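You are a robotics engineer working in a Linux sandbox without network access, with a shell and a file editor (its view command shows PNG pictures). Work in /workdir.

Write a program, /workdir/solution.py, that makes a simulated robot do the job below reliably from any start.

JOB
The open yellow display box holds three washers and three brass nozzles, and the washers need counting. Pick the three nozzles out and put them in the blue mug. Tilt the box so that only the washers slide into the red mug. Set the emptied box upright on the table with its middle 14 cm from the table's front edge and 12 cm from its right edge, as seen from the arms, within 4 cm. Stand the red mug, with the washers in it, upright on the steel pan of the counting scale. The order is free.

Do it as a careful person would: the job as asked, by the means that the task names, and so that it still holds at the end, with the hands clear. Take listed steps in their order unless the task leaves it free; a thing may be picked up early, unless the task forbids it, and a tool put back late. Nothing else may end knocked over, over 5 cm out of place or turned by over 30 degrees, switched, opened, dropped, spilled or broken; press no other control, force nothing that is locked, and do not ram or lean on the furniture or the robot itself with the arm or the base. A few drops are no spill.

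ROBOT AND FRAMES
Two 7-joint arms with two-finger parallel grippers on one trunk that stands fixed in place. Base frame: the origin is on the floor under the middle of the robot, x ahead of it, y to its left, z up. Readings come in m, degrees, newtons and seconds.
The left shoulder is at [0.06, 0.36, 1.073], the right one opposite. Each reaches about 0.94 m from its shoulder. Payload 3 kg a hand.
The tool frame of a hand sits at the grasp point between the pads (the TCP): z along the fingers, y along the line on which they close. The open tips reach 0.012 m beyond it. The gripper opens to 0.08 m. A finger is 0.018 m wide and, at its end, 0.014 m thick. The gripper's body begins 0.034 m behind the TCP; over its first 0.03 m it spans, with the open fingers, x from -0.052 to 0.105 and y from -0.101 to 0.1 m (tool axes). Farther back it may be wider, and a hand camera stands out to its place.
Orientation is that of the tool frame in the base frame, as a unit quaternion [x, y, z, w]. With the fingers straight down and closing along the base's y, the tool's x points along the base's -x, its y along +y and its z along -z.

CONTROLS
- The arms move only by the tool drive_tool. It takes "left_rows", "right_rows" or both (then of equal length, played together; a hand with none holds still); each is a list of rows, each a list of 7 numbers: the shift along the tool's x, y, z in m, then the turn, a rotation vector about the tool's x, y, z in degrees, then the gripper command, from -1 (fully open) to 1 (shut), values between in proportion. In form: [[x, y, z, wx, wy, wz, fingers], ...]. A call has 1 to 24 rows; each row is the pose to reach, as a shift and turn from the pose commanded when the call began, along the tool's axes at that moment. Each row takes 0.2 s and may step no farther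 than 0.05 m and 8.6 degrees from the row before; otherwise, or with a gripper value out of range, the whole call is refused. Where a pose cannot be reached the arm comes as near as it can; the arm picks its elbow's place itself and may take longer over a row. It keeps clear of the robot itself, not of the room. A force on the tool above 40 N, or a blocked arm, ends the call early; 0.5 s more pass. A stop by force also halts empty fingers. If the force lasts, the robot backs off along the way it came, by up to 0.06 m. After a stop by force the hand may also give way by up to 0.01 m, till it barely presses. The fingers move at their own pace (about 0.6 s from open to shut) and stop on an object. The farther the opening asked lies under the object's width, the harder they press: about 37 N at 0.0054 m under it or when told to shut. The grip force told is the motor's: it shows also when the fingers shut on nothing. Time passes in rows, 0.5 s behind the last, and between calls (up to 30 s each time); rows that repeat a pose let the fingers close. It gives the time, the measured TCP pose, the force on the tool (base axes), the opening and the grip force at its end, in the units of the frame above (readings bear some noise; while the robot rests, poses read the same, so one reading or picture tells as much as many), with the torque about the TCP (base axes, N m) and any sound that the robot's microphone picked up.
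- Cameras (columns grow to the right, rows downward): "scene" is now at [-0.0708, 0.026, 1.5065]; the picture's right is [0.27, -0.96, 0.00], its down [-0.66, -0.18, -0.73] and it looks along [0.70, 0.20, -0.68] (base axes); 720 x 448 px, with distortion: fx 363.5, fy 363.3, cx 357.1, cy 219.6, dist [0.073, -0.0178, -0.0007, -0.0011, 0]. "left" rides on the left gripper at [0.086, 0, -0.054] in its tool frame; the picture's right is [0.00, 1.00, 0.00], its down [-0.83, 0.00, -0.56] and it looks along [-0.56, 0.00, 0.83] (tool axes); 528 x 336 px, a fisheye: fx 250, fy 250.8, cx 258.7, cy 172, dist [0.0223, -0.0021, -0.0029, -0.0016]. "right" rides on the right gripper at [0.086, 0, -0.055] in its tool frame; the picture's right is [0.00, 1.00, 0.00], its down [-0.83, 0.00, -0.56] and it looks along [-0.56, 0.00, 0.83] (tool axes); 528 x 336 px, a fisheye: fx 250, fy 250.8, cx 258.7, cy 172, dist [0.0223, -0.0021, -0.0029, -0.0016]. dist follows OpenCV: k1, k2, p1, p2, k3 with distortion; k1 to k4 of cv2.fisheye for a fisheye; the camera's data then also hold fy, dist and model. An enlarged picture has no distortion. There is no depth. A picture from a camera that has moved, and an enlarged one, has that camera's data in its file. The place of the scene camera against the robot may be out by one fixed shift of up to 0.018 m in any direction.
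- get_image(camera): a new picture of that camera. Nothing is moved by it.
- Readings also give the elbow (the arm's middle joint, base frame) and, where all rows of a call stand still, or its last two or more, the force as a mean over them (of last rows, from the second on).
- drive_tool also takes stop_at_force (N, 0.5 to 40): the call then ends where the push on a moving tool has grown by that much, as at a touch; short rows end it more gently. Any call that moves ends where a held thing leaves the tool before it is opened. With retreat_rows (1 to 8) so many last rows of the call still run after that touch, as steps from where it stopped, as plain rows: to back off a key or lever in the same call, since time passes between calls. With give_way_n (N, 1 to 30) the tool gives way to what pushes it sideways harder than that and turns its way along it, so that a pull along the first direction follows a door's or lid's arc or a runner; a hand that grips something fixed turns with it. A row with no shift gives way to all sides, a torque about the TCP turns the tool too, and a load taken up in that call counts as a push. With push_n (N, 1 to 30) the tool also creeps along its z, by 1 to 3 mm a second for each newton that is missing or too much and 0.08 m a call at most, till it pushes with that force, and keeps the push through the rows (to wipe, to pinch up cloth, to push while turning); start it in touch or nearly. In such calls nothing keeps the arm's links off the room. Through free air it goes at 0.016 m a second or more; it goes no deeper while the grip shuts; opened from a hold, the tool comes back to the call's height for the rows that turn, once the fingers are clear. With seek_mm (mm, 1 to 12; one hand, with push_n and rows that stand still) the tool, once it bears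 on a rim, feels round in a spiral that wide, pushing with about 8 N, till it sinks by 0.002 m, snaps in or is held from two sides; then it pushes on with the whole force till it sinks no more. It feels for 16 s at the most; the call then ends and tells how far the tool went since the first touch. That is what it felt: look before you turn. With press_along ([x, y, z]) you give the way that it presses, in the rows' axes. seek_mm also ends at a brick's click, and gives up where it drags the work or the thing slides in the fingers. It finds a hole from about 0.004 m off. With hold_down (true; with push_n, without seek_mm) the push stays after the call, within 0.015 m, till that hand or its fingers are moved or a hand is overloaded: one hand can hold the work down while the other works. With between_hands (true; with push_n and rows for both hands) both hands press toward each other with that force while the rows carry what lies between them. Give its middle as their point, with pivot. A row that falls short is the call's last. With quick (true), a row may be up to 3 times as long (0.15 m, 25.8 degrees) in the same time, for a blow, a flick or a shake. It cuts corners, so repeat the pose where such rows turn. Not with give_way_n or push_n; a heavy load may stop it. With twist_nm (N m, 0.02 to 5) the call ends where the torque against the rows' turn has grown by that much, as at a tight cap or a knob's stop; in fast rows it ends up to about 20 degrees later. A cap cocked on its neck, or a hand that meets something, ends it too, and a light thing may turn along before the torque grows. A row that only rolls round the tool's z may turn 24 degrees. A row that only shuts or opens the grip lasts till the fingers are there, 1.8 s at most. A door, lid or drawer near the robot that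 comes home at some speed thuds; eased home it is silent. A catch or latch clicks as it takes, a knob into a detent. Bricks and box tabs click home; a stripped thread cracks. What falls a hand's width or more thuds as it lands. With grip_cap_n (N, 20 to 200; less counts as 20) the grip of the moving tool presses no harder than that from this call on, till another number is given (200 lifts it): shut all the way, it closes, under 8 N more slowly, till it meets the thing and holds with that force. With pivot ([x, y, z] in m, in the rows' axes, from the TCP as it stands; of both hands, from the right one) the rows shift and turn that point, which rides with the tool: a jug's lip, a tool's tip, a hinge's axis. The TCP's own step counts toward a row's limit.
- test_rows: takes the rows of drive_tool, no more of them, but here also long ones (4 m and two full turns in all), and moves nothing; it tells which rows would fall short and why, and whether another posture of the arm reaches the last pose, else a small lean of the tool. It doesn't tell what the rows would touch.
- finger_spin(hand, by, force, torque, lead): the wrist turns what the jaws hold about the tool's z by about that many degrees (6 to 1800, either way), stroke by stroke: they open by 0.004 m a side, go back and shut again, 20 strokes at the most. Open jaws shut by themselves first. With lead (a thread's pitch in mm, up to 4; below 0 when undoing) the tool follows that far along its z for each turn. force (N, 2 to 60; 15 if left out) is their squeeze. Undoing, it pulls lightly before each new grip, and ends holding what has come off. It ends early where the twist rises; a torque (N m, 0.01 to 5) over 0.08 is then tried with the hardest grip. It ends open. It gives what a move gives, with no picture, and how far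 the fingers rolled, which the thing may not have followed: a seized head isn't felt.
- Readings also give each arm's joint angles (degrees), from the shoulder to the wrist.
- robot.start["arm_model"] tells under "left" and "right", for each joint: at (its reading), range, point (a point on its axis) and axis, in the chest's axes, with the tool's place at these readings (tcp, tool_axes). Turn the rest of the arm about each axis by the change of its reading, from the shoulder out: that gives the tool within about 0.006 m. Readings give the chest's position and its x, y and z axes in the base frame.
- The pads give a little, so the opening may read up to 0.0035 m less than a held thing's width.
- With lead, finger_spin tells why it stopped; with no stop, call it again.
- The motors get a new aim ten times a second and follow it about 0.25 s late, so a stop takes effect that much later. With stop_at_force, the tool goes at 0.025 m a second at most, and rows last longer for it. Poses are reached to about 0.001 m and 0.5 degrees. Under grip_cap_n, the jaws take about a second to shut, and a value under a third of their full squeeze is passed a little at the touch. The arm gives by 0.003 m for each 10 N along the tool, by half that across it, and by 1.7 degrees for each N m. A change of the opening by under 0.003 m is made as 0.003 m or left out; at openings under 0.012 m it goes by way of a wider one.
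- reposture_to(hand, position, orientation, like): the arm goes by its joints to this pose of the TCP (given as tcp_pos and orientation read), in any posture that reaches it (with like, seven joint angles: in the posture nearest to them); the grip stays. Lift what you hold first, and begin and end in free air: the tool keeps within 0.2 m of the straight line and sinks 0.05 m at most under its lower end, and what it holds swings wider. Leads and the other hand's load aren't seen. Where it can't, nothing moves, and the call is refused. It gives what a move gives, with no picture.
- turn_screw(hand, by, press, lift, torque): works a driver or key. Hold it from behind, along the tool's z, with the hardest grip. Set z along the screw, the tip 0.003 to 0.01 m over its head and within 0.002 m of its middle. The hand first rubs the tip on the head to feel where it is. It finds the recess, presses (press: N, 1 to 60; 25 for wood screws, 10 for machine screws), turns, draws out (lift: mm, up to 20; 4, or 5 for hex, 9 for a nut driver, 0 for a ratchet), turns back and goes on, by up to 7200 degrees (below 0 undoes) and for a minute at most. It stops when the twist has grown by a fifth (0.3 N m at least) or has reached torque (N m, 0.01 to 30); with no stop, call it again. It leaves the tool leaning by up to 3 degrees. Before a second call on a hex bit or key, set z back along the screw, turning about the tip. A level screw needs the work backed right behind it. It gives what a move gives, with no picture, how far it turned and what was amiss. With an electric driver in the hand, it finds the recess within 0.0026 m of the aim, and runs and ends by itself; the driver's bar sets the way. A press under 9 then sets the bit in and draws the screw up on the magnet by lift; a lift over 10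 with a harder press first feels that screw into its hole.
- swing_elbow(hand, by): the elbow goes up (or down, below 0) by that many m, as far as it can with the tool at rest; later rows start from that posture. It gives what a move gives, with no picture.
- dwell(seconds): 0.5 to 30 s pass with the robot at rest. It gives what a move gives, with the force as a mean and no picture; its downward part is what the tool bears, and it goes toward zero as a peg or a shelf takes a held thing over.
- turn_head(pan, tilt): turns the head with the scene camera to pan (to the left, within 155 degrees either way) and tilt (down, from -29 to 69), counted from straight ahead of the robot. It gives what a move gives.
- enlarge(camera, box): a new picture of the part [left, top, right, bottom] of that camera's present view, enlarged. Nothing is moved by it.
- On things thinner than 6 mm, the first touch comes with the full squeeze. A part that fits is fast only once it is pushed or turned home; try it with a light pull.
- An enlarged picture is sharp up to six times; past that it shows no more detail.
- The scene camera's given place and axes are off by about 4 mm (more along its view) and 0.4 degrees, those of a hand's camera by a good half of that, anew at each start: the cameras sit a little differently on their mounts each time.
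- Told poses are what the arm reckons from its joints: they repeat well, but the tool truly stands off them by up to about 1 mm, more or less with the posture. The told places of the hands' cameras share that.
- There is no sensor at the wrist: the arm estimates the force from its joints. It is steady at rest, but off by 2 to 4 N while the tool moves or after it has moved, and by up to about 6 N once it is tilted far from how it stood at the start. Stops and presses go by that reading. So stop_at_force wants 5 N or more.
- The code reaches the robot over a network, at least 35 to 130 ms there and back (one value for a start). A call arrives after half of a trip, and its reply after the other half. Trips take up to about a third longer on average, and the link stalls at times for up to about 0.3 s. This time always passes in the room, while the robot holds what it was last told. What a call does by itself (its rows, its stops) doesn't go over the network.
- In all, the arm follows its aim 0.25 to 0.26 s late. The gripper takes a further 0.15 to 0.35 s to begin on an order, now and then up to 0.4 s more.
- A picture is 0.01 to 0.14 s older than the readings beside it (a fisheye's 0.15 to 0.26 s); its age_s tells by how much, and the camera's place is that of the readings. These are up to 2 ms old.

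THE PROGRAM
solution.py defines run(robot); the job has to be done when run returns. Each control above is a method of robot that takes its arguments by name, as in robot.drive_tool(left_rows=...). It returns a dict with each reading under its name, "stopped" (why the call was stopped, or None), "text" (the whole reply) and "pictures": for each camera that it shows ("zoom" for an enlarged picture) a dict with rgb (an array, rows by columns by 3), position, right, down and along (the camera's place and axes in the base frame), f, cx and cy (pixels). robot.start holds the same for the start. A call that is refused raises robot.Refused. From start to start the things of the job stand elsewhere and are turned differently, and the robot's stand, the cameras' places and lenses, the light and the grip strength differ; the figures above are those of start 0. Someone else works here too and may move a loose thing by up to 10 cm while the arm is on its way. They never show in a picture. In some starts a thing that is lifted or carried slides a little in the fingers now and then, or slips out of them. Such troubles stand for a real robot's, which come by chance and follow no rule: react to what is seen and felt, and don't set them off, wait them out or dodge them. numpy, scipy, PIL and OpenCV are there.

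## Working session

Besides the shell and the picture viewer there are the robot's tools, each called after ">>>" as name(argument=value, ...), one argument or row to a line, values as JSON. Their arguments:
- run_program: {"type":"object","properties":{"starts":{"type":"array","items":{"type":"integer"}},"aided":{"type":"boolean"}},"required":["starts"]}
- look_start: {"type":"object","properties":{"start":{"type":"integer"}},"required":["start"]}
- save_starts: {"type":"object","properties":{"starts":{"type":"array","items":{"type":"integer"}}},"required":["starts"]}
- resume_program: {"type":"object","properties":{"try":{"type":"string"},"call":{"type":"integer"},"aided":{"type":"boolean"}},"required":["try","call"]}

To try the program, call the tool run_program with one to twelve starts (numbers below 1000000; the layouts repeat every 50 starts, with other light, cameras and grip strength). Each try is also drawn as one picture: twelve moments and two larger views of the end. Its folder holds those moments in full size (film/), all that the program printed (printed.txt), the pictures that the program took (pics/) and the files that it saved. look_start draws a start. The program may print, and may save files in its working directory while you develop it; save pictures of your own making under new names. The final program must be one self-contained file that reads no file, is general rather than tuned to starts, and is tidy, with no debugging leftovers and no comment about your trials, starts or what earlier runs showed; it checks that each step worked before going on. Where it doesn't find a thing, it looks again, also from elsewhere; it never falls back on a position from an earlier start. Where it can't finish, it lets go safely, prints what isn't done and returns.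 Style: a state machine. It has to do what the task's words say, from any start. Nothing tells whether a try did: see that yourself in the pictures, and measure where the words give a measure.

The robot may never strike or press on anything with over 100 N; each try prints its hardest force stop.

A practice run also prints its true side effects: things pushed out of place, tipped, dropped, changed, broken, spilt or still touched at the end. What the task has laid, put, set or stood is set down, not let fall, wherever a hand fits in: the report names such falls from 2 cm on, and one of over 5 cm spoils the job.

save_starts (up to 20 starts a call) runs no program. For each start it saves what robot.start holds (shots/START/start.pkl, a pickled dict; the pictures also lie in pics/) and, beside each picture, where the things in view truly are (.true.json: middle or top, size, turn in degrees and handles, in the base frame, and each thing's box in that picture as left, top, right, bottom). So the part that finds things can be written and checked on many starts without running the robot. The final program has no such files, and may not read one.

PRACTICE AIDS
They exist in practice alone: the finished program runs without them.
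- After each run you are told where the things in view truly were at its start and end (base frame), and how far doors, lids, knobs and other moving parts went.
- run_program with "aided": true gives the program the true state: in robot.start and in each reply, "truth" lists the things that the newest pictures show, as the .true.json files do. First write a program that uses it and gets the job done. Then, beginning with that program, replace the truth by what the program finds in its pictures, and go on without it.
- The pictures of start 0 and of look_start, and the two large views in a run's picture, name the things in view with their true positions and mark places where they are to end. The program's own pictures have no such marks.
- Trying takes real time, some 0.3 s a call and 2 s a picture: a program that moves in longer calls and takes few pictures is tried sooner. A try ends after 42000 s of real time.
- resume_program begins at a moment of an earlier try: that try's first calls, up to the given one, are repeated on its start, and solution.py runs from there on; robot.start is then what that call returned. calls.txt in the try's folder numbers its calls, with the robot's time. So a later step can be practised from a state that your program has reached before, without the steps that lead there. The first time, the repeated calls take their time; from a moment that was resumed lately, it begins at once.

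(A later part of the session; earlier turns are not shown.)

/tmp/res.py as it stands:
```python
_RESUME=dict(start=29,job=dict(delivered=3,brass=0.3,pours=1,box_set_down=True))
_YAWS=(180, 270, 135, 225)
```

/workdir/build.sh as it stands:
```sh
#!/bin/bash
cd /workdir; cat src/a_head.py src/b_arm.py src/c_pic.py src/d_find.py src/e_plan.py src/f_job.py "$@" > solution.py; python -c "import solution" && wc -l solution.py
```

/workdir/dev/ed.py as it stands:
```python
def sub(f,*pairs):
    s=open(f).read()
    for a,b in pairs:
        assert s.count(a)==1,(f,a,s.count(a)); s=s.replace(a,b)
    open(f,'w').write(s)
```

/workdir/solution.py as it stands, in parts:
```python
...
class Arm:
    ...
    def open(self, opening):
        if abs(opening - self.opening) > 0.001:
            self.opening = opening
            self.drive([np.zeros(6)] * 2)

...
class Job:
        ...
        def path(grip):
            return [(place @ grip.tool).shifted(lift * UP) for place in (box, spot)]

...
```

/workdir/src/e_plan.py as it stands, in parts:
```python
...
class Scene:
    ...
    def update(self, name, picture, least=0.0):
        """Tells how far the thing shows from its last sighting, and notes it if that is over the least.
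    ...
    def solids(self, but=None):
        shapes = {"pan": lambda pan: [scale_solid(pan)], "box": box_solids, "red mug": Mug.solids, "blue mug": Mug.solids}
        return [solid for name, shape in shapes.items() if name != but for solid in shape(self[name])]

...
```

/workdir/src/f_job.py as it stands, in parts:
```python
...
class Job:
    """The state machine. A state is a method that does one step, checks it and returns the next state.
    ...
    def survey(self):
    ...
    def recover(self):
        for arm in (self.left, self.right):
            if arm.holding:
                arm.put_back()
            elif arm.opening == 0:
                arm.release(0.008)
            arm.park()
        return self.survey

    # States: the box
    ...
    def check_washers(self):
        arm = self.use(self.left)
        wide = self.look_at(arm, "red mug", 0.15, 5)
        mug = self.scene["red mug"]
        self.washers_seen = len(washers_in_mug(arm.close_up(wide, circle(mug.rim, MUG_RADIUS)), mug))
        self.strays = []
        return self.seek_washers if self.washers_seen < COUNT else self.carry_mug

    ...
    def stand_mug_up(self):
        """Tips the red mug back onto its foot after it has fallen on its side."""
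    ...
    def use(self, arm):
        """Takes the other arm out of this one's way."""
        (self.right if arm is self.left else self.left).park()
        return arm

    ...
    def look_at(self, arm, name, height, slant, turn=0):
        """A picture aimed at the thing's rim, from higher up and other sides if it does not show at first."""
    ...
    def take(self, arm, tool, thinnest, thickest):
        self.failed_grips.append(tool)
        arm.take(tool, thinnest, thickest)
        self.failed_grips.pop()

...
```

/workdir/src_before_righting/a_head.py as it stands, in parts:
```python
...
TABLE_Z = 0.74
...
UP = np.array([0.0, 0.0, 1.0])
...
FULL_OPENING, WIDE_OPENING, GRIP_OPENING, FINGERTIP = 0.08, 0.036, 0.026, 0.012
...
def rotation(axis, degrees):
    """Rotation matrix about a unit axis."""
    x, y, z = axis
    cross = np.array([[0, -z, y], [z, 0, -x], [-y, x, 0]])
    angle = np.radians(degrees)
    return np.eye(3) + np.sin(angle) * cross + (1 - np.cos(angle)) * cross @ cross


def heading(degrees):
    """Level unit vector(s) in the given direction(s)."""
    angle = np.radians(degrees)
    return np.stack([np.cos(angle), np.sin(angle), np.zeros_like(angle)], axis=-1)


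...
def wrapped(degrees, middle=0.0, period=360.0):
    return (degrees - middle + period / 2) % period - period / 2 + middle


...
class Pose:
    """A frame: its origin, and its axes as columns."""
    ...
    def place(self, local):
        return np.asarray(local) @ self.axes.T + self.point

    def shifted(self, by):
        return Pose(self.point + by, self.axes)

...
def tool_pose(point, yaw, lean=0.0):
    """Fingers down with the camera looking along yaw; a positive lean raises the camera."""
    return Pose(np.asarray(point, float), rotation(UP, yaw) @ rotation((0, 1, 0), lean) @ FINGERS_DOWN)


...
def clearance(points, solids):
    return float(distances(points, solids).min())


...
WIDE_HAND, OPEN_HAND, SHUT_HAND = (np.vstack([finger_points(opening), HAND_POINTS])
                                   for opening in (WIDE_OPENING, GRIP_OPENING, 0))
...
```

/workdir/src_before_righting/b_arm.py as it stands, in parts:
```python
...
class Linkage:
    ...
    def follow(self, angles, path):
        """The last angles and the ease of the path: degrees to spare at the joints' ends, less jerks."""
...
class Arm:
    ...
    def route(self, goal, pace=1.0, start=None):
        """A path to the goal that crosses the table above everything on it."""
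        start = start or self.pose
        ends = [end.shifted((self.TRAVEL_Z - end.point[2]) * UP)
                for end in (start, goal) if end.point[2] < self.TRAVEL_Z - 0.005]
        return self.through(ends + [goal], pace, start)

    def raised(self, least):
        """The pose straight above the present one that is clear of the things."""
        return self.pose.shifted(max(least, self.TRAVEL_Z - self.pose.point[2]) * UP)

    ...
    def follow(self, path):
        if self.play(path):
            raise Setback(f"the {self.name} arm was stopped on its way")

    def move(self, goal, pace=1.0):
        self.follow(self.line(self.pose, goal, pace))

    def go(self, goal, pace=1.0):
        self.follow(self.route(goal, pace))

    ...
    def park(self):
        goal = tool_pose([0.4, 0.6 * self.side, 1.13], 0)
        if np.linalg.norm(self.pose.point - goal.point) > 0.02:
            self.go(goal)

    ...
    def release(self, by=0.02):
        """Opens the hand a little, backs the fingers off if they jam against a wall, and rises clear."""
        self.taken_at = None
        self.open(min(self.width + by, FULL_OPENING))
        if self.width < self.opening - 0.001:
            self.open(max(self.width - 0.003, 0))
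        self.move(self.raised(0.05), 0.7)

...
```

```bash
cd /workdir && cat runs/047_start79/printed.txt; cat runs/047_start79/calls.txt | tail -25; cat dev/aid_resume.py dev/aid_log.py; cat src/b_arm.py
```

```text
Traceback (most recent call last):
  File "solution.py", line 1716, in run
    _run2(robot)
    ~~~~~^^^^^^^
  File "solution.py", line 1702, in run
    try: _run(p)
         ~~~~^^^
  File "solution.py", line 1671, in run
    print(yaw, err, 'score', round(DEBUG['score'], 2), 'lean', lean, scene.seen.get("red mug"))
                                   ~~~~~^^^^^^^^^
KeyError: 'score'
172 402.5 s get_image
173 402.6 s enlarge
174 405.6 s drive_tool
175 405.7 s get_image
176 405.8 s enlarge
177 406.9 s dwell
178 409.7 s drive_tool
179 413.3 s drive_tool
180 413.4 s get_image
181 420.7 s drive_tool
182 424.1 s drive_tool
183 424.2 s get_image
184 428.3 s drive_tool
185 428.4 s get_image
186 431.5 s drive_tool
187 431.6 s get_image
188 433.9 s drive_tool
189 436.5 s drive_tool
190 439.3 s drive_tool
191 441.7 s drive_tool
192 446.5 s drive_tool
193 447.9 s drive_tool
194 449.2 s drive_tool
195 450.6 s drive_tool
196 456.3 s drive_tool


# development: for resumed tries, adds what robot.start lacks and sets the job's counters
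_run2 = run
def run(robot):
    import pickle
    base = pickle.load(open(f'/workdir/shots/{_RESUME["start"]}/start.pkl', 'rb'))
    for k in ('arm_model', 'chest position', 'chest axes'): robot.start.setdefault(k, base[k])
    init = Job.__init__
    def patched(self, r):
        init(self, r); self.__dict__.update(_RESUME.get("job", {})); self.left.drops = [np.array(d) for d in _RESUME.get("drops", [])]
    Job.__init__ = patched
    _run2(robot)


# development wrapper: logs every call with the truth
import pickle as _pickle
TRUTH = globals().get('TRUTH', {})
class _Proxy:
    def __init__(s, robot):
        s._r = robot; s.start = robot.start; s.Refused = robot.Refused; s.log = []; s.state = None
        TRUTH['start'] = robot.start.get('truth'); s._note('start', {}, robot.start)
    def _note(s, name, kw, r):
        if 'truth' in r:
            TRUTH['now'] = r['truth']
            for t in r['truth']: TRUTH[t['name']] = t
        import inspect
        who = [f.function for f in inspect.stack(0)[2:9]]
        s.log.append(dict(call=name, kw=kw, who=who, **{k: v for k, v in r.items() if k not in ('pictures', 'arm_model')},
                          pics={c: {k: v for k, v in p.items() if k != 'rgb'} for c, p in r.get('pictures', {}).items()}))
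        if name != 'start':
            m = [l[:130] for l in r['text'].split('\n') if name not in ('get_image', 'enlarge') and not l.startswith(('left_', 'right_', 'chest', 'head', 'clock')) and 'allow' not in l and 'as much as was asked' not in l]
            if m: print('   note', len(s.log) - 1, r.get('clock'), m)
    def __getattr__(s, name):
        def call(**kw):
            r = getattr(s._r, name)(**kw); s._note(name, kw, r); return r
        return call
_run = run
def run(robot):
    p = _Proxy(robot)
    try: _run(p)
    finally: _pickle.dump(p.log, open('log.pkl', 'wb'))
# ---------------------------------------------------------------- the arms

class Linkage:
    """The joints of one arm, to foresee whether and in what posture it follows a path."""
    ELBOW, STRAIGHT = 3, 26.0

    def __init__(self, model, chest):
        self.rest = np.array(model["at"], float)
        self.low, self.high = np.array(model["range"], float).T
        self.low[self.ELBOW] = self.STRAIGHT
        self.points = chest.place(model["point"])
        axes = np.array(model["axis"]) @ chest.axes.T
        self.axes = axes / np.linalg.norm(axes, axis=1, keepdims=True)
        self.tool = chest @ Pose(np.array(model["tcp"]),
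                                 Rotation.from_matrix(np.transpose(model["tool_axes"])).as_matrix())

    def forward(self, angles):
        turned, moved = np.eye(3), np.zeros(3)
        points, axes = [], []
        for point, axis, angle in zip(self.points, self.axes, angles - self.rest):
            points.append(turned @ point + moved)
            axes.append(turned @ axis)
            turned = turned @ rotation(axis, angle)
            moved = points[-1] - turned @ point
        return Pose(moved, turned) @ self.tool, np.array(points), np.array(axes)

    def solve(self, angles, goal):
        """The nearest joint angles that reach the goal, or None."""
        for _ in range(12):
            tool, points, axes = self.forward(angles)
            off = goal.axes @ tool.axes.T
            error = np.r_[goal.point - tool.point, 0.15 * (off - off.T)[[2, 0, 1], [1, 2, 0]]]
            if error @ error < 0.001 ** 2:
                return angles
            jacobian = np.vstack([np.cross(axes, tool.point - points).T, 0.3 * axes.T])
            step = np.degrees(jacobian.T @ np.linalg.solve(jacobian @ jacobian.T + 1e-4 * np.eye(6), error))
            angles = np.clip(angles + step * min(1, 12 / np.abs(step).max()), self.low, self.high)
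        return None

    def follow(self, angles, path):
        """The last angles and the ease of the path: degrees to spare at the joints' ends, less jerks."""
        ease = 90.0
        for goal in path:
            after = self.solve(angles, goal)
            if after is None:
                return None, -np.inf
            spare = np.minimum(after - self.low, self.high - after).min()
            ease = min(ease, spare, 60 - 2 * np.abs(after - angles).max())
            angles = after
        return angles, ease


class Arm:
    """One arm with its hand and camera. Both arms share the dict of the latest readings."""
    TRAVEL_Z = TABLE_Z + 0.175
    TOUCH, GRIP = 7, 40

    def __init__(self, robot, name, state):
        self.robot, self.name, self.state = robot, name, state
        chest = Pose(np.array(robot.start["chest position"]), np.transpose(robot.start["chest axes"]))
        self.linkage = Linkage(robot.start["arm_model"][name], chest)
        self.shoulder = self.linkage.points[0]
        self.side = 1 if name == "left" else -1
        self.opening = min(self.width, FULL_OPENING)
        self.camera_shift = np.zeros(3)
        self.taken_at = None
        self.drops = []

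    @property
    def holding(self):
        return self.taken_at is not None

    @property
    def pose(self):
        return Pose(np.array(self.state[self.name + "_tcp_pos"]),
                    Rotation.from_quat(self.state[self.name + "_orientation"]).as_matrix())

    @property
    def angles(self):
        return np.array(self.state[self.name + "_joint angles"], float)

    @property
    def width(self):
        return self.state[self.name + "_gripper_width"]

    def outward(self, point):
        return bearing(point - self.shoulder)

    # Paths

    def yaw_and_tilt(self, pose):
        """Splits an orientation into a yaw within the wrist's travel and the tilt that remains."""
        turn = pose.axes @ FINGERS_DOWN
        yaw = np.degrees(np.arctan2(turn[1, 0] - turn[0, 1], turn[0, 0] + turn[1, 1]))
        yaw = wrapped(yaw, self.outward(pose.point) - 45 * self.side)
        return yaw, Rotation.from_matrix(rotation(UP, -yaw) @ turn).as_rotvec(degrees=True)

    def line(self, start, goal, pace=1.0):
        (yaw0, tilt0), (yaw1, tilt1) = self.yaw_and_tilt(start), self.yaw_and_tilt(goal)
        turn = abs(yaw1 - yaw0) + np.linalg.norm(tilt1 - tilt0)
        steps = max(np.linalg.norm(goal.point - start.point) / 0.045, turn / 8) / pace
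        return [Pose(start.point + t * (goal.point - start.point),
                     rotation(UP, yaw0 + t * (yaw1 - yaw0))
                     @ Rotation.from_rotvec(tilt0 + t * (tilt1 - tilt0), degrees=True).as_matrix() @ FINGERS_DOWN)
                for t in eased(int(1.5 * steps) + 1)]

    def through(self, goals, pace=1.0, start=None):
        path = [start or self.pose]
        for goal in goals:
            path += self.line(path[-1], goal, pace)
        return path[1:]

    def route(self, goal, pace=1.0, start=None):
        """A path to the goal that crosses the table above everything on it."""
        start = start or self.pose
        ends = [end.shifted((self.TRAVEL_Z - end.point[2]) * UP)
                for end in (start, goal) if end.point[2] < self.TRAVEL_Z - 0.005]
        return self.through(ends + [goal], pace, start)

    def raised(self, least):
        """The pose straight above the present one that is clear of the things."""
        return self.pose.shifted(max(least, self.TRAVEL_Z - self.pose.point[2]) * UP)

    def ease(self, path):
        return self.linkage.follow(self.angles, path)[1]

    def easiest(self, goals):
        """The first of the goals that the arm reaches with ease, else the easiest, else None."""
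        best, best_ease = None, 3.0
        for goal in goals:
            ease = self.ease(self.route(goal))
            if ease > 15:
                return goal
            if ease > best_ease:
                best, best_ease = goal, ease
        return best

    # Motion

    def drive(self, rows, **options):
        fingers = 1 - 2 * self.opening / FULL_OPENING
        rows = [[*map(float, row), float(fingers)] for row in rows]
        reply = self.robot.drive_tool(**{self.name + "_rows": rows}, **options)
        self.state.update(reply)
        if self.holding and self.width < 0.001:
            self.taken_at = None
            self.drops.insert(0, at_height(self.pose.point, TABLE_Z))
            raise Setback(f"the {self.name} hand lost what it held")
        return reply["stopped"]

    def play(self, path, **options):
        """Drives along the path and tells whether it was stopped."""
        path = path + path[-1:]
        calls = -(-len(path) // 24)
        size = -(-len(path) // calls)
        for first in range(0, len(path), size):
            base = self.pose.inverse()
            steps = [base @ pose for pose in path[first:first + size]]
            rows = [np.r_[step.point, Rotation.from_matrix(step.axes).as_rotvec(degrees=True)] for step in steps]
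            if self.drive(limited(rows), **options):
                return True
            miss = self.pose.inverse() @ path[first:first + size][-1]
            if np.linalg.norm(miss.point) > 0.008 or np.trace(miss.axes) < 1 + 2 * np.cos(np.radians(4)):
                raise Setback(f"the {self.name} arm fell short")
        return False

    def follow(self, path):
        if self.play(path):
            raise Setback(f"the {self.name} arm was stopped on its way")

    def move(self, goal, pace=1.0):
        self.follow(self.line(self.pose, goal, pace))

    def go(self, goal, pace=1.0):
        self.follow(self.route(goal, pace))

    def feel(self, goal):
        """Moves slowly toward the goal and tells whether something, felt twice, is in the way."""
        return all(self.play(self.line(self.pose, goal, 0.5), stop_at_force=self.TOUCH) for _ in range(2))

    def draw(self, stroke):
        """Slides the fingertips by the stroke while they press on what is under them."""
        self.drive([np.r_[t * stroke @ self.pose.axes, 0, 0, 0] for t in np.linspace(0.1, 1, 10)], push_n=self.TOUCH)

    def park(self):
        goal = tool_pose([0.4, 0.6 * self.side, 1.13], 0)
        if np.linalg.norm(self.pose.point - goal.point) > 0.02:
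            self.go(goal)

    # Hand

    def open(self, opening):
        if abs(opening - self.opening) > 0.001:
            self.opening = opening
            self.drive([np.zeros(6)] * 2)

    def take(self, tool, thinnest, thickest):
        """Comes down to the pose, shuts the hand and checks that it holds something of that width."""
        if self.feel(tool):
            raise Setback(f"the {self.name} hand met something before it had reached its grip")
        self.opening = 0.0
        self.drive([np.zeros(6)] * 6, grip_cap_n=self.GRIP)
        if not thinnest <= self.width <= thickest:
            raise Setback(f"the {self.name} hand shut to {self.width * 1000:.1f} mm and does not hold the thing")
        self.taken_at = tool

    def release(self, by=0.02):
        """Opens the hand a little, backs the fingers off if they jam against a wall, and rises clear."""
        self.taken_at = None
        self.open(min(self.width + by, FULL_OPENING))
        if self.width < self.opening - 0.001:
            self.open(max(self.width - 0.003, 0))
        self.move(self.raised(0.05), 0.7)

    def set_down(self, tool):
        """Lowers what the hand holds until it bears on what is under it, and lets go."""
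        if not self.feel(tool.shifted(-0.012 * UP)) or self.pose.point[2] > tool.point[2] + 0.02:
            raise Setback(f"the {self.name} hand did not feel its load come to rest where it should")
        self.release(0.014)

    def put_back(self):
        """Returns what the hand holds, level again, to where it was taken."""
        lifted = self.raised(0.05)
        self.follow(self.through([lifted, Pose(at_height(self.taken_at.point, lifted.point[2]), self.taken_at.axes)], 0.5))
        self.set_down(self.taken_at)

    # Camera

    def viewpoint(self, target, height, slant, turn):
        """A pose to see the target from, looking along the arm but for the turn, as nearly as can be; or None."""
        return self.easiest(view_pose(target, self.outward(target) + (turn + off) * self.side, height, slant + more)
                            for more in (0, 15, 30) for off in (0, 20, -20, 45, -45, 90))

    def aim(self, target, height, slant, turn=0):
        goal = self.viewpoint(target, height, slant, turn)
        if goal is None:
            raise Setback(f"the {self.name} camera cannot be brought to look at {target.round(2)}")
        self.go_to_look(goal)

    def go_to_look(self, goal):
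        """Goes to the pose with the fingers out of the camera's way; they open only above the things."""
        if self.opening < FULL_OPENING and self.pose.point[2] < self.TRAVEL_Z - 0.005:
            self.move(self.raised(0))
        self.open(FULL_OPENING)
        self.go(goal)

    def picture(self):
        data = self.robot.get_image(camera=self.name)["pictures"][self.name]
        return Picture(data, self.pose, self.width, self.camera_shift)

    def close_up(self, wide, points):
        """An enlarged picture of the part of a wide one that shows the points."""
        pixels = wide.project(points)
        low = np.clip(pixels.min(axis=0), 0, wide.size - 20)
        high = np.clip(pixels.max(axis=0), low + 20, wide.size)
        data = self.robot.enlarge(camera=self.name, box=[int(v) for v in (*low, *high)])["pictures"]["zoom"]
        return Picture(data, self.pose, self.width, self.camera_shift)


def limited(rows):
    """The rows, each held back as far as needed to stay within the step that a row may make."""
    kept = [np.zeros(6)]
    for row in rows:
        step = row - kept[-1]
        turn = (Rotation.from_rotvec(kept[-1][3:], degrees=True).inv()
                * Rotation.from_rotvec(row[3:], degrees=True)).magnitude()
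        excess = max(np.linalg.norm(step[:3]) / 0.049, np.degrees(turn) / 8.4, 1.0)
        kept.append(kept[-1] + step / excess)
    return kept[1:]
```

View /workdir/runs/047_start79/film.png

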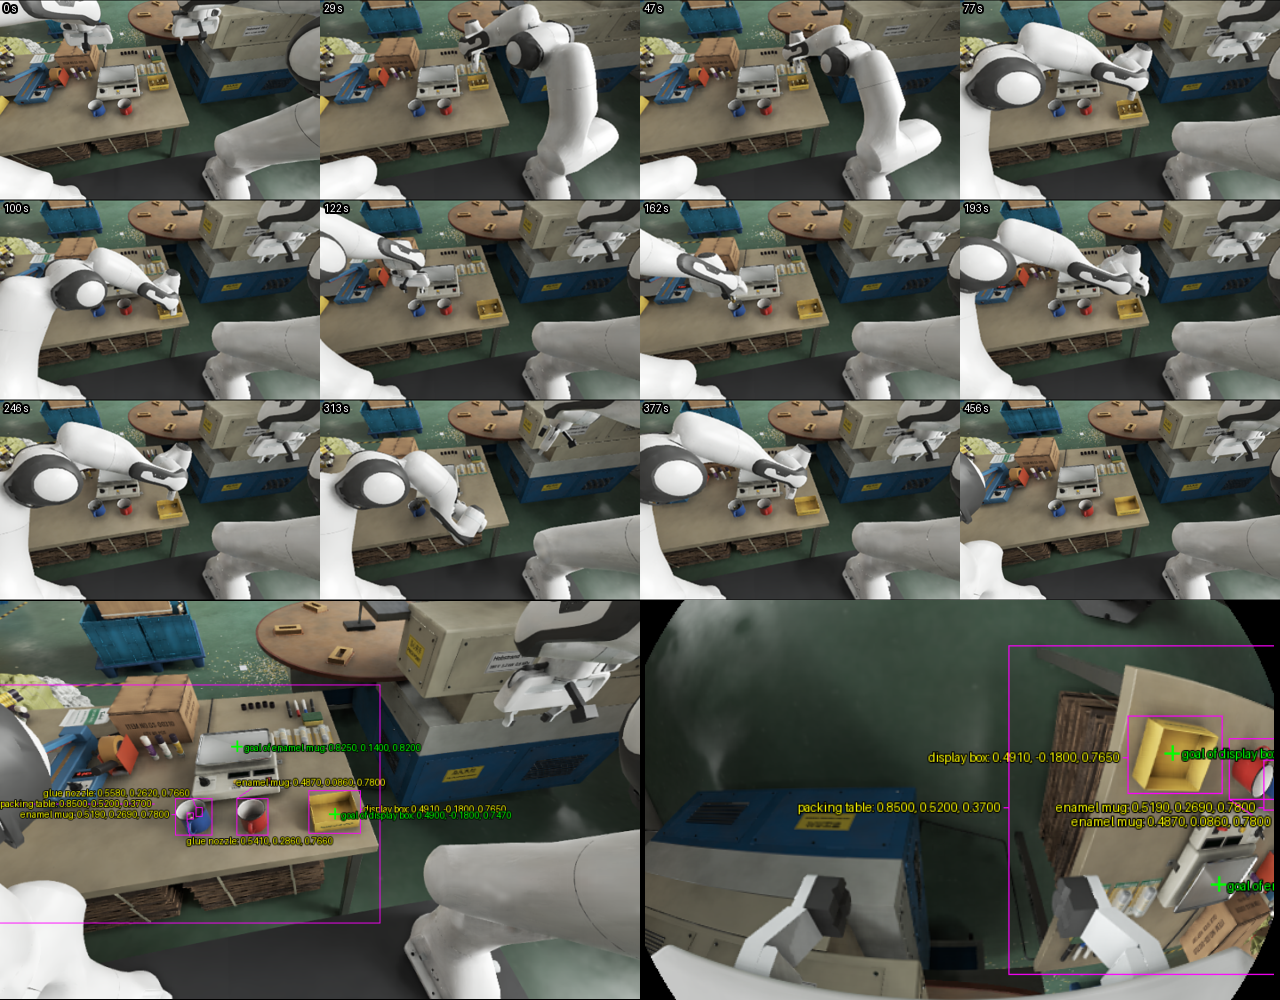

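```bash
cd /workdir && cat src/a_head.py; cat > /tmp/q.py <<'E'
import pickle, sys, numpy as np
sys.path.insert(0,'.')
import solution as S
log=pickle.load(open('runs/047_start79/log.pkl','rb'))
for i,e in enumerate(log):
    print(i,e['call'],e['who'][:5],np.round(e.get('left_tcp_pos',[0]),3),e.get('left_gripper_width'),e.get('left_joint angles'),e.get('stopped'))
E
python /tmp/q.py
```

```text
"""Sort the yellow display box: nozzles to the blue mug, washers to the red mug on the scale.

The right arm brings the box forward to where the left arm reaches it. The left arm picks
the nozzles out, pours the washers over a corner of the box, sets the box on its mark and
carries the red mug to the scale. Lengths are in metres and angles in degrees, in the base
frame unless said otherwise.
"""
from contextlib import suppress
from dataclasses import dataclass
from functools import partial
from itertools import product

import cv2
import numpy as np
from scipy.ndimage import gaussian_filter1d, map_coordinates
from scipy.optimize import least_squares
from scipy.spatial.transform import Rotation

# Sizes of the furniture and the things.
TABLE_Z = 0.74
BOX_HALF = np.array([0.06, 0.075])
BOX_HEIGHT, BOX_FLOOR, BOX_WALL = 0.05, 0.004, 0.002
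MUG_RADIUS, MUG_INNER, MUG_HEIGHT, MUG_FLOOR, MUG_HANDLE = 0.043, 0.037, 0.08, 0.004, 0.075
HANDLE_BOW = np.array([(0.05, 0.068), (0.055, 0.068), (0.06, 0.067), (0.065, 0.064), (0.068, 0.057)])
PAN_HALF = np.array([0.085, 0.125])
PAN_Z, PAN_LIP = 0.82, 0.008
SCALE_HALF, SCALE_AHEAD = np.array([0.165, 0.155]), 0.055
NOZZLE_LENGTH, NOZZLE_HEX, NOZZLE_RADIUS = 0.045, 0.014, 0.012
NOZZLE_GRIP, NOZZLE_LYING = 0.034, 0.009
WASHER_RADIUS, WASHER_THICK = 0.012, 0.003

# What the job asks for.
COUNT = 3
BOX_MARK = np.array([0.14, 0.12])

UP = np.array([0.0, 0.0, 1.0])
FINGERS_DOWN = np.diag([-1.0, 1.0, -1.0])
CAMERA_IN_TOOL = np.array([0.086, 0.0, -0.054])
CAMERA_SLANT = 34.0
FULL_OPENING, WIDE_OPENING, GRIP_OPENING, FINGERTIP = 0.08, 0.036, 0.026, 0.012


class Setback(Exception):
    """A step did not work out; the state machine looks again and goes on from what it sees."""


# ---------------------------------------------------------------- geometry

def rotation(axis, degrees):
    """Rotation matrix about a unit axis."""
    x, y, z = axis
    cross = np.array([[0, -z, y], [z, 0, -x], [-y, x, 0]])
    angle = np.radians(degrees)
    return np.eye(3) + np.sin(angle) * cross + (1 - np.cos(angle)) * cross @ cross


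def heading(degrees):
    """Level unit vector(s) in the given direction(s)."""
    angle = np.radians(degrees)
    return np.stack([np.cos(angle), np.sin(angle), np.zeros_like(angle)], axis=-1)


def bearing(vector):
    return float(np.degrees(np.arctan2(vector[1], vector[0])))


def wrapped(degrees, middle=0.0, period=360.0):
    return (degrees - middle + period / 2) % period - period / 2 + middle


def at_height(point, z):
    return np.array([point[0], point[1], z])


def level_distance(a, b):
    return float(np.hypot(a[0] - b[0], a[1] - b[1]))


def circle(middle, radius):
    return middle + radius * heading(np.arange(0, 360, 30))


def grid(xs, ys, zs):
    return np.array(list(product(xs, ys, zs)), float)


@dataclass
class Pose:
    """A frame: its origin, and its axes as columns."""
    point: np.ndarray
    axes: np.ndarray

    def __matmul__(self, other):
        return Pose(self.point + self.axes @ other.point, self.axes @ other.axes)

    def inverse(self):
        return Pose(-self.axes.T @ self.point, self.axes.T)

    def place(self, local):
        return np.asarray(local) @ self.axes.T + self.point

    def shifted(self, by):
        return Pose(self.point + by, self.axes)

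    @property
    def yaw(self):
        return bearing(self.axes[:, 0])


def upright(point, yaw):
    return Pose(np.asarray(point, float), rotation(UP, yaw))


def tool_pose(point, yaw, lean=0.0):
    """Fingers down with the camera looking along yaw; a positive lean raises the camera."""
    return Pose(np.asarray(point, float), rotation(UP, yaw) @ rotation((0, 1, 0), lean) @ FINGERS_DOWN)


def view_pose(target, yaw, height, slant):
    """Tool pose whose camera sees the target from that height, slanting, clear of the fingers."""
    tool = tool_pose(np.zeros(3), yaw, CAMERA_SLANT - 8 - slant)
    camera = target + height * (UP - np.tan(np.radians(slant)) * heading(yaw))
    return tool.shifted(camera - tool.place(CAMERA_IN_TOOL))


def eased(count):
    """Fractions of a path that start and end slowly; the largest step is under 1.5 / count."""
    t = np.arange(1, count + 1) / count
    return t * t * (3 - 2 * t)


# ---------------------------------------------------------------- things and room

@dataclass
class Mug:
    """The middle of its foot, and the way its handle points if that has been seen."""
    point: np.ndarray
    handle: float = None

    @property
    def rim(self):
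        return self.point + MUG_HEIGHT * UP

    def solids(self):
        if self.handle is None:
            return [Solid(self.rim, (0, 0), 0, MUG_HANDLE)]
        middle = self.rim + (MUG_RADIUS + MUG_HANDLE) / 2 * heading(self.handle)
        return [Solid(self.rim, (0, 0), 0, MUG_RADIUS),
                Solid(middle, ((MUG_HANDLE - MUG_RADIUS) / 2, 0.008), self.handle)]


@dataclass
class Nozzle:
    """The place under the middle of its tip; for a lying one, also the way the tip points."""
    foot: np.ndarray
    lying: float = None

    @property
    def tip(self):
        return self.foot + (NOZZLE_GRIP if self.lying is None else NOZZLE_LYING) * UP

    @property
    def hexagon(self):
        return self.foot if self.lying is None else self.foot - (NOZZLE_GRIP - NOZZLE_HEX / 2) * heading(self.lying)

    @property
    def top(self):
        return self.hexagon + (NOZZLE_LENGTH if self.lying is None else 2 * NOZZLE_RADIUS) * UP

    def solids(self):
        if self.lying is None:
            return [Solid(self.foot + NOZZLE_HEX * UP, (0, 0), 0, NOZZLE_RADIUS),
                    Solid(self.top, (0, 0), 0, NOZZLE_RADIUS / 2)]
        return [Solid(self.top, (NOZZLE_HEX / 2, NOZZLE_RADIUS), self.lying),
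                Solid(self.tip + NOZZLE_RADIUS / 2 * UP, (NOZZLE_RADIUS, NOZZLE_RADIUS / 2), self.lying)]


@dataclass
class Solid:
    """An upright block, grown by a radius, that reaches down from its top."""
    top: np.ndarray
    half: tuple
    yaw: float
    radius: float = 0.0

    def distance(self, points):
        local = (points - self.top) @ rotation(UP, self.yaw)
        out = np.abs(local[..., :2]) - self.half
        aside = np.linalg.norm(np.maximum(out, 0), axis=-1) + np.minimum(out.max(axis=-1), 0) - self.radius
        return np.maximum(aside, local[..., 2])


def box_solids(box):
    walls = []
    for axis, sign in product((0, 1), (-1, 1)):
        middle, half = np.array([0, 0, BOX_HEIGHT]), BOX_HALF.copy()
        middle[axis], half[axis] = sign * (BOX_HALF[axis] - BOX_WALL / 2), BOX_WALL / 2
        walls.append(Solid(box.place(middle), half, box.yaw))
    return walls


def scale_solid(pan):
    return Solid(pan.place([-SCALE_AHEAD, 0, PAN_LIP]), SCALE_HALF, pan.yaw)


def distances(points, solids):
    return np.min([solid.distance(points) for solid in solids], axis=0)


def clearance(points, solids):
    return float(distances(points, solids).min())


def finger_points(opening):
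    """Points on the two fingers, in tool axes."""
    profile = [(FINGERTIP, 0, 0.014), (0.004, 0, 0.015), (-0.005, 0, 0.016), (-0.012, 0.006, 0.02),
               (-0.021, 0.011, 0.026), (-0.034, 0.011, 0.026)]
    return np.array([(x, side * (opening / 2 + y), z) for z, inner, outer in profile
                     for x, y, side in product((-0.01, 0, 0.01), np.linspace(inner, outer, 4), (-1, 1))])


def hand_in_view(opening):
    """The corners of the parts of the hand that its own camera sees, in tool axes."""
    finger = np.array([(0.012, -0.003, 0.015), (0.012, 0.017, 0.015), (-0.012, -0.003, 0.015),
                       (-0.012, 0.002, -0.034), (0.018, 0.01, -0.034), (0.018, 0.04, -0.03)]) + [0, opening / 2, 0]
    palm = [grid((0.025,), (y, y + 0.05), (-0.031, -0.07)) for y in (-0.1, -0.05, 0, 0.05)]
    return [finger, finger * [1, -1, 1], *palm]


HAND_POINTS = np.vstack([
    grid((-0.022, 0, 0.022), np.linspace(-0.101, 0.101, 15), (-0.034,)),
    grid((-0.03, 0.03), np.linspace(-0.101, 0.101, 9), (-0.06, -0.1)),
    grid((-0.055,), (-0.018, 0.018), (-0.045, -0.086)),
    grid((0.075, 0.09, 0.108), (-0.018, 0.018), (-0.047, -0.085)),
    grid((-0.045, 0, 0.045), (-0.045, 0, 0.045), (-0.15, -0.22, -0.29))])
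WIDE_HAND, OPEN_HAND, SHUT_HAND = (np.vstack([finger_points(opening), HAND_POINTS])
                                   for opening in (WIDE_OPENING, GRIP_OPENING, 0))
BOX_POINTS = np.array([(x, y, z) for x, y, z in grid(np.linspace(-1, 1, 9), np.linspace(-1, 1, 9), (0, 0.5, 1))
                       if max(abs(x), abs(y)) == 1]) * [*BOX_HALF, BOX_HEIGHT]

0 start ['run', 'run', '<module>', '_run_code', '_run_module_as_main'] [0.527 0.555 0.899] 0.0801 [-5.1, 18.9, -18.3, 119.0, 6.2, 64.3, -4.6] None
1 dwell ['__init__', 'patched', 'run', 'run', 'run'] [0.527 0.555 0.899] 0.0801 [-5.1, 18.8, -18.3, 119.0, 6.2, 64.3, -4.6] None
2 drive_tool ['drive', 'play', 'follow', 'go', 'park'] [0.4  0.6  1.13] 0.0801 [-8.7, -27.7, -22.9, 135.5, -11.0, 70.6, -25.8] None
3 drive_tool ['drive', 'play', 'follow', 'go', 'go_to_look'] [0.4  0.6  1.13] 0.0801 [-8.7, -27.7, -22.9, 135.5, -11.0, 70.6, -25.8] None
4 get_image ['picture', 'survey', 'run', 'run', 'run'] [0] None None None
5 drive_tool ['drive', 'play', 'follow', 'go', 'park'] [0.4  0.6  1.13] 0.0801 [-8.7, -27.7, -22.9, 135.5, -11.0, 70.6, -25.8] None
6 drive_tool ['drive', 'play', 'follow', 'go', 'go_to_look'] [0.501 0.251 1.08 ] 0.0801 [8.1, -7.8, 4.3, 123.9, 3.7, 78.2, 11.4] None
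7 get_image ['picture', 'survey', 'run', 'run', 'run'] [0] None None None
8 drive_tool ['drive', 'play', 'follow', 'go', 'go_to_look'] [0.68  0.17  1.079] 0.0801 [11.3, 21.0, 6.4, 87.9, -0.6, 76.4, 17.3] None
9 get_image ['picture', 'survey', 'run', 'run', 'run'] [0] None None None
10 drive_tool ['drive', 'play', 'follow', 'go', 'go_to_look'] [0.543 0.067 0.914] 0.0801 [18.6, 23.1, 13.8, 109.6, -6.0, 64.1, 4.3] None
11 get_image ['picture', 'look_at', 'run', 'run', 'run'] [0] None None None
12 drive_tool ['drive', 'open', 'run', 'run', 'run'] [0.542 0.067 0.914] 0.0264 [18.6, 23.1, 13.8, 109.6, -6.0, 64.1, 4.3] None
13 drive_tool ['drive', 'play', 'follow', 'go', 'run'] [0.512 0.05  0.86 ] 0.0264 [19.8, 26.7, 12.4, 113.6, 5.9, 57.7, 27.9] None
14 drive_tool ['drive', 'play', '<genexpr>', 'feel', 'take'] [0.513 0.05  0.81 ] 0.0264 [20.4, 32.2, 11.7, 113.4, 5.1, 52.0, 27.7] None
15 drive_tool ['drive', 'take', 'run', 'run', 'run'] [0.513 0.05  0.81 ] 0.0049 [20.4, 32.3, 11.7, 113.4, 5.1, 52.0, 27.7] None
16 drive_tool ['drive', 'play', 'follow', 'run', 'run'] [0.435 0.051 0.815] 0.0049 [110.0, 47.5, -65.9, 148.8, -36.7, -17.6, 98.4] None
17 drive_tool ['drive', 'open', 'run', 'run', 'run'] [0.435 0.051 0.814] 0.0299 [109.8, 47.6, -65.8, 148.8, -36.6, -17.7, 98.4] None
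18 drive_tool ['drive', 'play', 'follow', 'move', 'run'] [0.405 0.051 0.854] 0.0299 [121.9, 39.0, -75.2, 154.7, -37.2, -11.3, 96.0] None
19 drive_tool ['drive', 'play', 'follow', 'move', 'run'] [0.405 0.052 0.914] 0.0299 [138.3, 27.8, -93.6, 156.4, -39.1, -0.2, 89.4] None
20 drive_tool ['drive', 'play', 'follow', 'go', 'park'] [0.398 0.6   1.129] 0.0299 [103.2, 31.9, -144.9, 135.4, 18.9, 72.5, -51.4] None
```

```bash
cd /workdir && cat > /tmp/q.py <<'E'
import pickle, sys, glob, numpy as np
for f in sorted(glob.glob('runs/04[346]_*/log.pkl')):
    log=pickle.load(open(f,'rb'))
    out=[]
    for h in ('left','right'):
        A=np.array([e[h+'_joint angles'] for e in log if h+'_joint angles' in e])
        P=np.array([e[h+'_joint angles'] for e in log if h+'_joint angles' in e and 'park' in e['who'] and abs(abs(e[h+'_tcp_pos'][1])-0.6)<0.02])
        out.append(f"{h} j1 {A[:,0].min():.0f}..{A[:,0].max():.0f} j3 {A[:,2].min():.0f}..{A[:,2].max():.0f} park j1 {P[:,0].min():.0f}..{P[:,0].max():.0f} j3 {P[:,2].min():.0f}..{P[:,2].max():.0f}")
    print(f[5:16],*out)
print(P[0])
import sys; s=pickle.load(open('shots/29/start.pkl','rb')); print(s['arm_model']['left']['at'], s['arm_model']['left']['range'])
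E
python /tmp/q.py; cat dev/t_tip.py
```

```text
043_start69 left j1 -24..50 j3 -34..40 park j1 -24..-12 j3 -20..-10 right j1 -13..25 j3 -26..17 park j1 -13..-5 j3 -26..-19
043_start71 left j1 -147..32 j3 -22..127 park j1 -147..-10 j3 -22..127 right j1 -16..24 j3 -26..22 park j1 -16..-10 j3 -22..-17
043_start73 left j1 -45..44 j3 -28..54 park j1 -45..-2 j3 -28..8 right j1 -12..43 j3 -46..23 park j1 -12..4 j3 -33..-20
043_start74 left j1 -26..66 j3 -40..39 park j1 -26..-9 j3 -23..-8 right j1 -22..17 j3 -22..20 park j1 -22..-10 j3 -22..-12
043_start75 left j1 -40..67 j3 -25..41 park j1 -40..-6 j3 -25..4 right j1 -9..37 j3 -48..18 park j1 -9..8 j3 -37..-23
043_start77 left j1 -68..54 j3 -28..61 park j1 -68..-2 j3 -28..28 right j1 -22..18 j3 -23..19 park j1 -22..-12 j3 -21..-12
044_start78 left j1 -68..44 j3 -25..52 park j1 -68..-10 j3 -22..28 right j1 -18..30 j3 -24..18 park j1 -18..-8 j3 -24..-15
044_start79 left j1 -36..43 j3 -22..47 park j1 -36..-10 j3 -22..0 right j1 -22..16 j3 -20..22 park j1 -22..-12 j3 -20..-12
044_start81 left j1 -147..40 j3 -21..144 park j1 -147..-11 j3 -21..127 right j1 -18..18 j3 -23..19 park j1 -18..-9 j3 -23..-15
044_start82 left j1 -49..53 j3 -21..51 park j1 -49..-12 j3 -21..12 right j1 -11..56 j3 -50..20 park j1 -11..4 j3 -33..-21
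044_start83 left j1 -145..44 j3 -22..126 park j1 -145..-9 j3 -22..126 right j1 -23..18 j3 -21..18 park j1 -23..-11 j3 -21..-11
044_start84 left j1 -76..42 j3 -24..59 park j1 -76..-7 j3 -24..35 right j1 -21..16 j3 -21..20 park j1 -21..-11 j3 -21..-13
044_start86 left j1 -149..34 j3 -21..141 park j1 -145..-11 j3 -21..126 right j1 -16..22 j3 -24..18 park j1 -16..-7 j3 -24..-16
044_start87 left j1 -145..36 j3 -21..145 park j1 -145..-11 j3 -21..126 right j1 -16..26 j3 -24..20 park j1 -16..-8 j3 -24..-17
044_start88 left j1 -61..54 j3 -24..48 park j1 -61..-8 j3 -24..22 right j1 -26..13 j3 -19..22 park j1 -26..-14 j3 -19..-8
044_start89 left j1 -20..77 j3 -41..41 park j1 -20..-13 j3 -20..-13 right j1 -18..20 j3 -23..21 park j1 -18..-9 j3 -23..-14
046_start53 left j1 -147..-32 j3 36..142 park j1 -147..-77 j3 36..127 right j1 -19..21 j3 -19..17 park j1 -19..-13 j3 -19..-14
[-18.7 -26.  -14.4 135.4  -6.8  70.1 -29.6]
[18.92, -9.61, 4.87, 117.51, 0.8, 72.09, 23.32] [[-164.0, 164.0], [-99.0, 99.0], [-164.0, 164.0], [6.0, 174.0], [-164.0, 164.0], [-33.0, 179.0], [-209.0, 119.0]]
import sys; sys.path.insert(0,'/workdir/dev')
from t_plan import *
rng=np.random.default_rng(0); res=[]
for r in sorted(glob.glob('runs/04[34]*/log.pkl')):
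    r=r[:-8]; L=pickle.load(open(r+'/log.pkl','rb')); i=next(i for i,e in enumerate(L) if 'carry_mug' in e['who'] and e['call']=='get_image')
    j=job_at(r,i,L); j.left.state=dict(j.left.state); out=''
    for yaw in range(0,360,45):
        mug=m.upright(j.scene['red mug'].point+0.09*m.heading(yaw),yaw); c=j.scene["table's corner"].inverse().place(mug.point)
        body=mug.place(m.grid((-0.04,0,0.04),(-0.04,0,0.04),(0.04,)))
        if m.clearance(body,j.scene.solids(but='red mug'))<0 or c[:2].min()<0.03: out+=' .'; continue
        try: arm,path=j.plan_tipping(mug); out+=' '+arm.name[0]
        except m.Setback: out+=' X'
    print(r[-2:],out,flush=True)
```

```bash
cd /workdir && PYTHONPATH=dev python - <<'E'
from ed import sub
sub('src/b_arm.py',('''            self.go(goal)

    # Hand
''','''            self.go(goal)

    def unwind(self):
        """Brings the parked arm back to the posture it began in if its joints have wound far from that."""
        if np.abs(self.angles - self.linkage.rest).max() > 90:
            pose = {"position": self.state[self.name + "_tcp_pos"], "orientation": self.state[self.name + "_orientation"]}
            with suppress(self.robot.Refused):
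                self.state.update(self.robot.reposture_to(hand=self.name, like=self.linkage.rest.tolist(), **pose))

    # Hand
'''))
sub('src/f_job.py',('''                arm.release(0.008)
            arm.park()
        return self.survey''','''                arm.release(0.008)
            arm.park()
            arm.unwind()
        return self.survey'''))
E
cat > /tmp/exp.py <<'E'

DEBUG = {}
def run(robot):
    job = Job(robot); arm = job.left; scene = job.scene
    job.survey()
    for yaw in _YAWS:
        job.look_at(job.use(arm), "red mug", 0.17, 10)
        mug = scene["red mug"]; foot = mug.point + 0.039 * heading(yaw)
        options = []
        for who, turn, aside in product((job.left, job.right), (90, -90), (0, 25, -25)):
            at = yaw + 180 + aside
            if mug.handle is not None and abs(wrapped(at - mug.handle)) < 24: continue
            grip = tool_pose(mug.point + 0.039 * heading(at) + 0.07 * UP, at + turn)
            path = [Pose(foot + 0.002 * UP, rotation(heading(yaw + 90), t)) @ grip.shifted(-foot) for t in range(0, 64, 3)]
            options.append((min(who.ease(who.route(grip) + path), 1000 * min(clearance(p.place(OPEN_HAND), scene.solids(but="red mug")) for p in path),
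                1000 * (path[-1].place(OPEN_HAND)[:, 2].min() - TABLE_Z)), grip, path, who))
        ease, grip, path, who = max(options, key=lambda o: o[0])
        if ease < 3: print(yaw, 'cannot lay down', ease); continue
        job.use(who)
        who.open(GRIP_OPENING); who.go(grip.shifted(0.05 * UP)); who.take(grip, 0.002, 0.012); who.follow(path)
        who.taken_at = None; who.open(0.02); who.move(who.pose.shifted(-0.05 * who.pose.axes[:, 2])); who.move(who.raised(0))
        scene.lost["red mug"] = scene.seen.pop("red mug")
        print('before', who.name, who.angles); job.recover(); print('after', who.angles)
        for attempt in range(3):
            try:
                job.stand_mug_up(); err = 'ok'
            except Setback as e: err = str(e); job.recover()
            print(yaw, err, 'score', DEBUG.get('score'), scene.seen.get("red mug"))
            if err == 'ok': break
        else: return
    job.check_washers(); print('washers', job.washers_seen)
E
./build.sh /tmp/res.py /tmp/exp.py dev/aid_log.py dev/aid_resume.py
```

```text
1724 solution.py
```

>>> resume_program(
  try="044_start79",
  call=176,
)

```text
start 79: the program ran to its end; ended at 496 s after 34 calls; force stops 0; side effects: none; picture: runs/048_start79/film.png
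truly, at the start (base frame, m): glue nozzle middle [0.725, -0.12, 0.766], turned 90.0 degrees; enamel mug middle [0.519, 0.27, 0.78], turned 178.0 degrees; glue nozzle middle [0.735, -0.16, 0.766], turned 90.0 degrees; glue nozzle middle [0.725, -0.2, 0.766], turned 90.0 degrees; display box middle [0.73, -0.16, 0.765], turned -90.0 degrees; enamel mug middle [0.499, 0.09, 0.78], turned -173.0 degrees; washer middle [0.765, -0.2, 0.745], turned 90.0 degrees; washer middle [0.695, -0.16, 0.745], turned 90.0 degrees; washer middle [0.765, -0.12, 0.745], turned 90.0 degrees; packing table middle [0.85, 0.52, 0.37], turned 90.0 degrees; scale pan top [0.825, 0.14, 0.82], turned -90.0 degrees; counting scale article dial middle [0.67, 0.245, 0.801], turned to 0.0 degrees (shut 0.0, open 120.0); counting scale tare button middle [0.654, 0.14, 0.796], slid to -0.0 (shut 0.0, open 0.004); counting scale power switch middle [0.64, 0.025, 0.804], turned to -0.0 degrees (shut 0.0, open 56.0); counting scale pan middle [0.825, 0.14, 0.819], slid to 0.0015 (shut 0.0, open 0.016)
truly, at the end (base frame, m): glue nozzle middle [0.52, 0.274, 0.766], turned -36.0 degrees; enamel mug middle [0.519, 0.269, 0.78], turned 178.0 degrees; glue nozzle middle [0.558, 0.262, 0.766], turned 114.0 degrees; glue nozzle middle [0.541, 0.286, 0.766], turned -140.0 degrees; display box middle [0.491, -0.18, 0.765], turned -90.0 degrees; enamel mug middle [0.505, 0.085, 0.78], turned -167.0 degrees; washer middle [0.502, 0.079, 0.748], turned -122.0 degrees; washer middle [0.509, 0.071, 0.745], turned -14.0 degrees; washer middle [0.494, 0.092, 0.745], turned 41.0 degrees; packing table middle [0.85, 0.52, 0.37], turned 90.0 degrees; scale pan top [0.825, 0.14, 0.82], turned -90.0 degrees
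truly, parts that move: counting scale article dial turns from 0 (shut) to 120 (open) degrees: 0 at the start, 0 to 0 on the way, 0 at the end; counting scale tare button slides from 0 (shut) to 4 (open) mm: -0 at the start, -0 to -0 on the way, -0 at the end; counting scale power switch turns from 0 (shut) to 56 (open) degrees: -0 at the start, -0 to -0 on the way, -0 at the end; counting scale pan slides from 0 (shut) to 16 (open) mm: 1.5 at the start, 1.5 to 1.5 on the way, 1.5 at the end; bag sealer arm turns from 0 (shut) to 20 (open) degrees: -0 at the start, -0 to -0 on the way, -0 at the end
before left [  68.7   -1.6  -16.2  156.3 -112.7   50.7   38.4]
after [ 34.6 -49.7 -53.6 132.9 -38.4  83.7  -1.8]
180 not found: red mug score 0.22264030575752258 None
180 not found: red mug score 0.23471422493457794 None
180 not found: red mug score 0.2343021035194397 None
```

```bash
cd /workdir && cat > /tmp/q.py <<'E'
import pickle, sys, numpy as np
log=pickle.load(open(sys.argv[1]+'/log.pkl','rb'))
from scipy.spatial.transform import Rotation as R
for i,e in enumerate(log):
    if 'left_tcp_pos' in e and e['call']!='get_image': print(i,e['call'],e['who'][1:6],np.round(e['left_tcp_pos'],3),round(np.degrees(np.arccos(-R.from_quat(e['left_orientation']).as_matrix()[2,2]))),e.get('left_gripper_width'),e['left_contact_force'],e.get('stopped'))
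E
python /tmp/q.py runs/048_start79 | sed -n 6,24p; cat runs/048_start79/printed.txt | head; ls runs/048_start79/pics | tail -12
```

```text
6 drive_tool ['play', 'follow', 'go', 'go_to_look', 'survey'] [0.5   0.25  1.081] 14 0.0801 [-2.4, -1.7, 2.1] None
8 drive_tool ['play', 'follow', 'go', 'go_to_look', 'survey'] [0.68  0.169 1.079] 5 0.0801 [-2.1, -1.4, 2.9] None
10 drive_tool ['play', 'follow', 'go', 'go_to_look', 'aim'] [0.543 0.068 0.914] 16 0.0801 [0.4, -0.4, 2.1] None
12 drive_tool ['open', 'run', 'run', 'run', '<module>'] [0.543 0.068 0.914] 16 0.0264 [0.4, -0.3, 2.2] None
13 drive_tool ['play', 'follow', 'go', 'run', 'run'] [0.548 0.072 0.86 ] 0 0.0264 [-1.5, 0.0, 2.6] None
14 drive_tool ['play', '<genexpr>', 'feel', 'take', 'run'] [0.548 0.073 0.81 ] 0 0.0264 [-2.1, 0.7, 3.6] None
15 drive_tool ['take', 'run', 'run', 'run', '<module>'] [0.548 0.073 0.81 ] 0 0.0034 [-2.3, 0.9, 3.5] None
16 drive_tool ['play', 'follow', 'run', 'run', 'run'] [0.445 0.072 0.846] 63 0.0036 [5.3, -1.5, 19.2] None
17 drive_tool ['open', 'run', 'run', 'run', '<module>'] [0.445 0.072 0.845] 63 0.0204 [2.9, -2.5, 0.9] None
18 drive_tool ['play', 'follow', 'move', 'run', 'run'] [0.399 0.073 0.862] 63 0.0204 [3.0, -4.3, 0.5] None
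19 drive_tool ['play', 'follow', 'move', 'run', 'run'] [0.399 0.074 0.915] 63 0.0204 [2.0, -2.1, -0.6] None
20 drive_tool ['play', 'follow', 'go', 'park', 'recover'] [0.4   0.36  1.032] 29 0.0204 [0.0, -1.2, 1.2] None
21 drive_tool ['play', 'follow', 'go', 'park', 'recover'] [0.4  0.6  1.13] 0 0.0204 [-1.0, -0.8, 2.2] None
22 drive_tool ['open', 'go_to_look', 'aim', 'look_for_lying_mug', 'stand_mug_up'] [0.4  0.6  1.13] 0 0.0797 [-0.8, -0.8, 2.1] None
23 drive_tool ['play', 'follow', 'go', 'go_to_look', 'aim'] [0.513 0.036 1.016] 26 0.0797 [1.2, 2.9, 1.4] None
26 drive_tool ['play', 'follow', 'go', 'park', 'recover'] [0.4   0.6   1.129] 0 0.0797 [-0.7, -1.2, 1.4] None
27 drive_tool ['play', 'follow', 'go', 'go_to_look', 'aim'] [0.513 0.036 1.014] 26 0.0797 [0.3, 0.1, 2.7] None
30 drive_tool ['play', 'follow', 'go', 'park', 'recover'] [0.402 0.601 1.128] 0 0.0797 [0.9, -0.4, 2.5] None
31 drive_tool ['play', 'follow', 'go', 'go_to_look', 'aim'] [0.511 0.036 1.013] 26 0.0797 [1.9, -1.5, 2.7] None
before left [  68.7   -1.6  -16.2  156.3 -112.7   50.7   38.4]
after [ 34.6 -49.7 -53.6 132.9 -38.4  83.7  -1.8]
180 not found: red mug score 0.22264030575752258 None
180 not found: red mug score 0.23471422493457794 None
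180 not found: red mug score 0.2343021035194397 None
241_left.json
241_left.png
242_zoom.json
242_zoom.png
246_left.json
246_left.png
247_zoom.json
247_zoom.png
250_left.json
250_left.png
251_zoom.json
251_zoom.png
```

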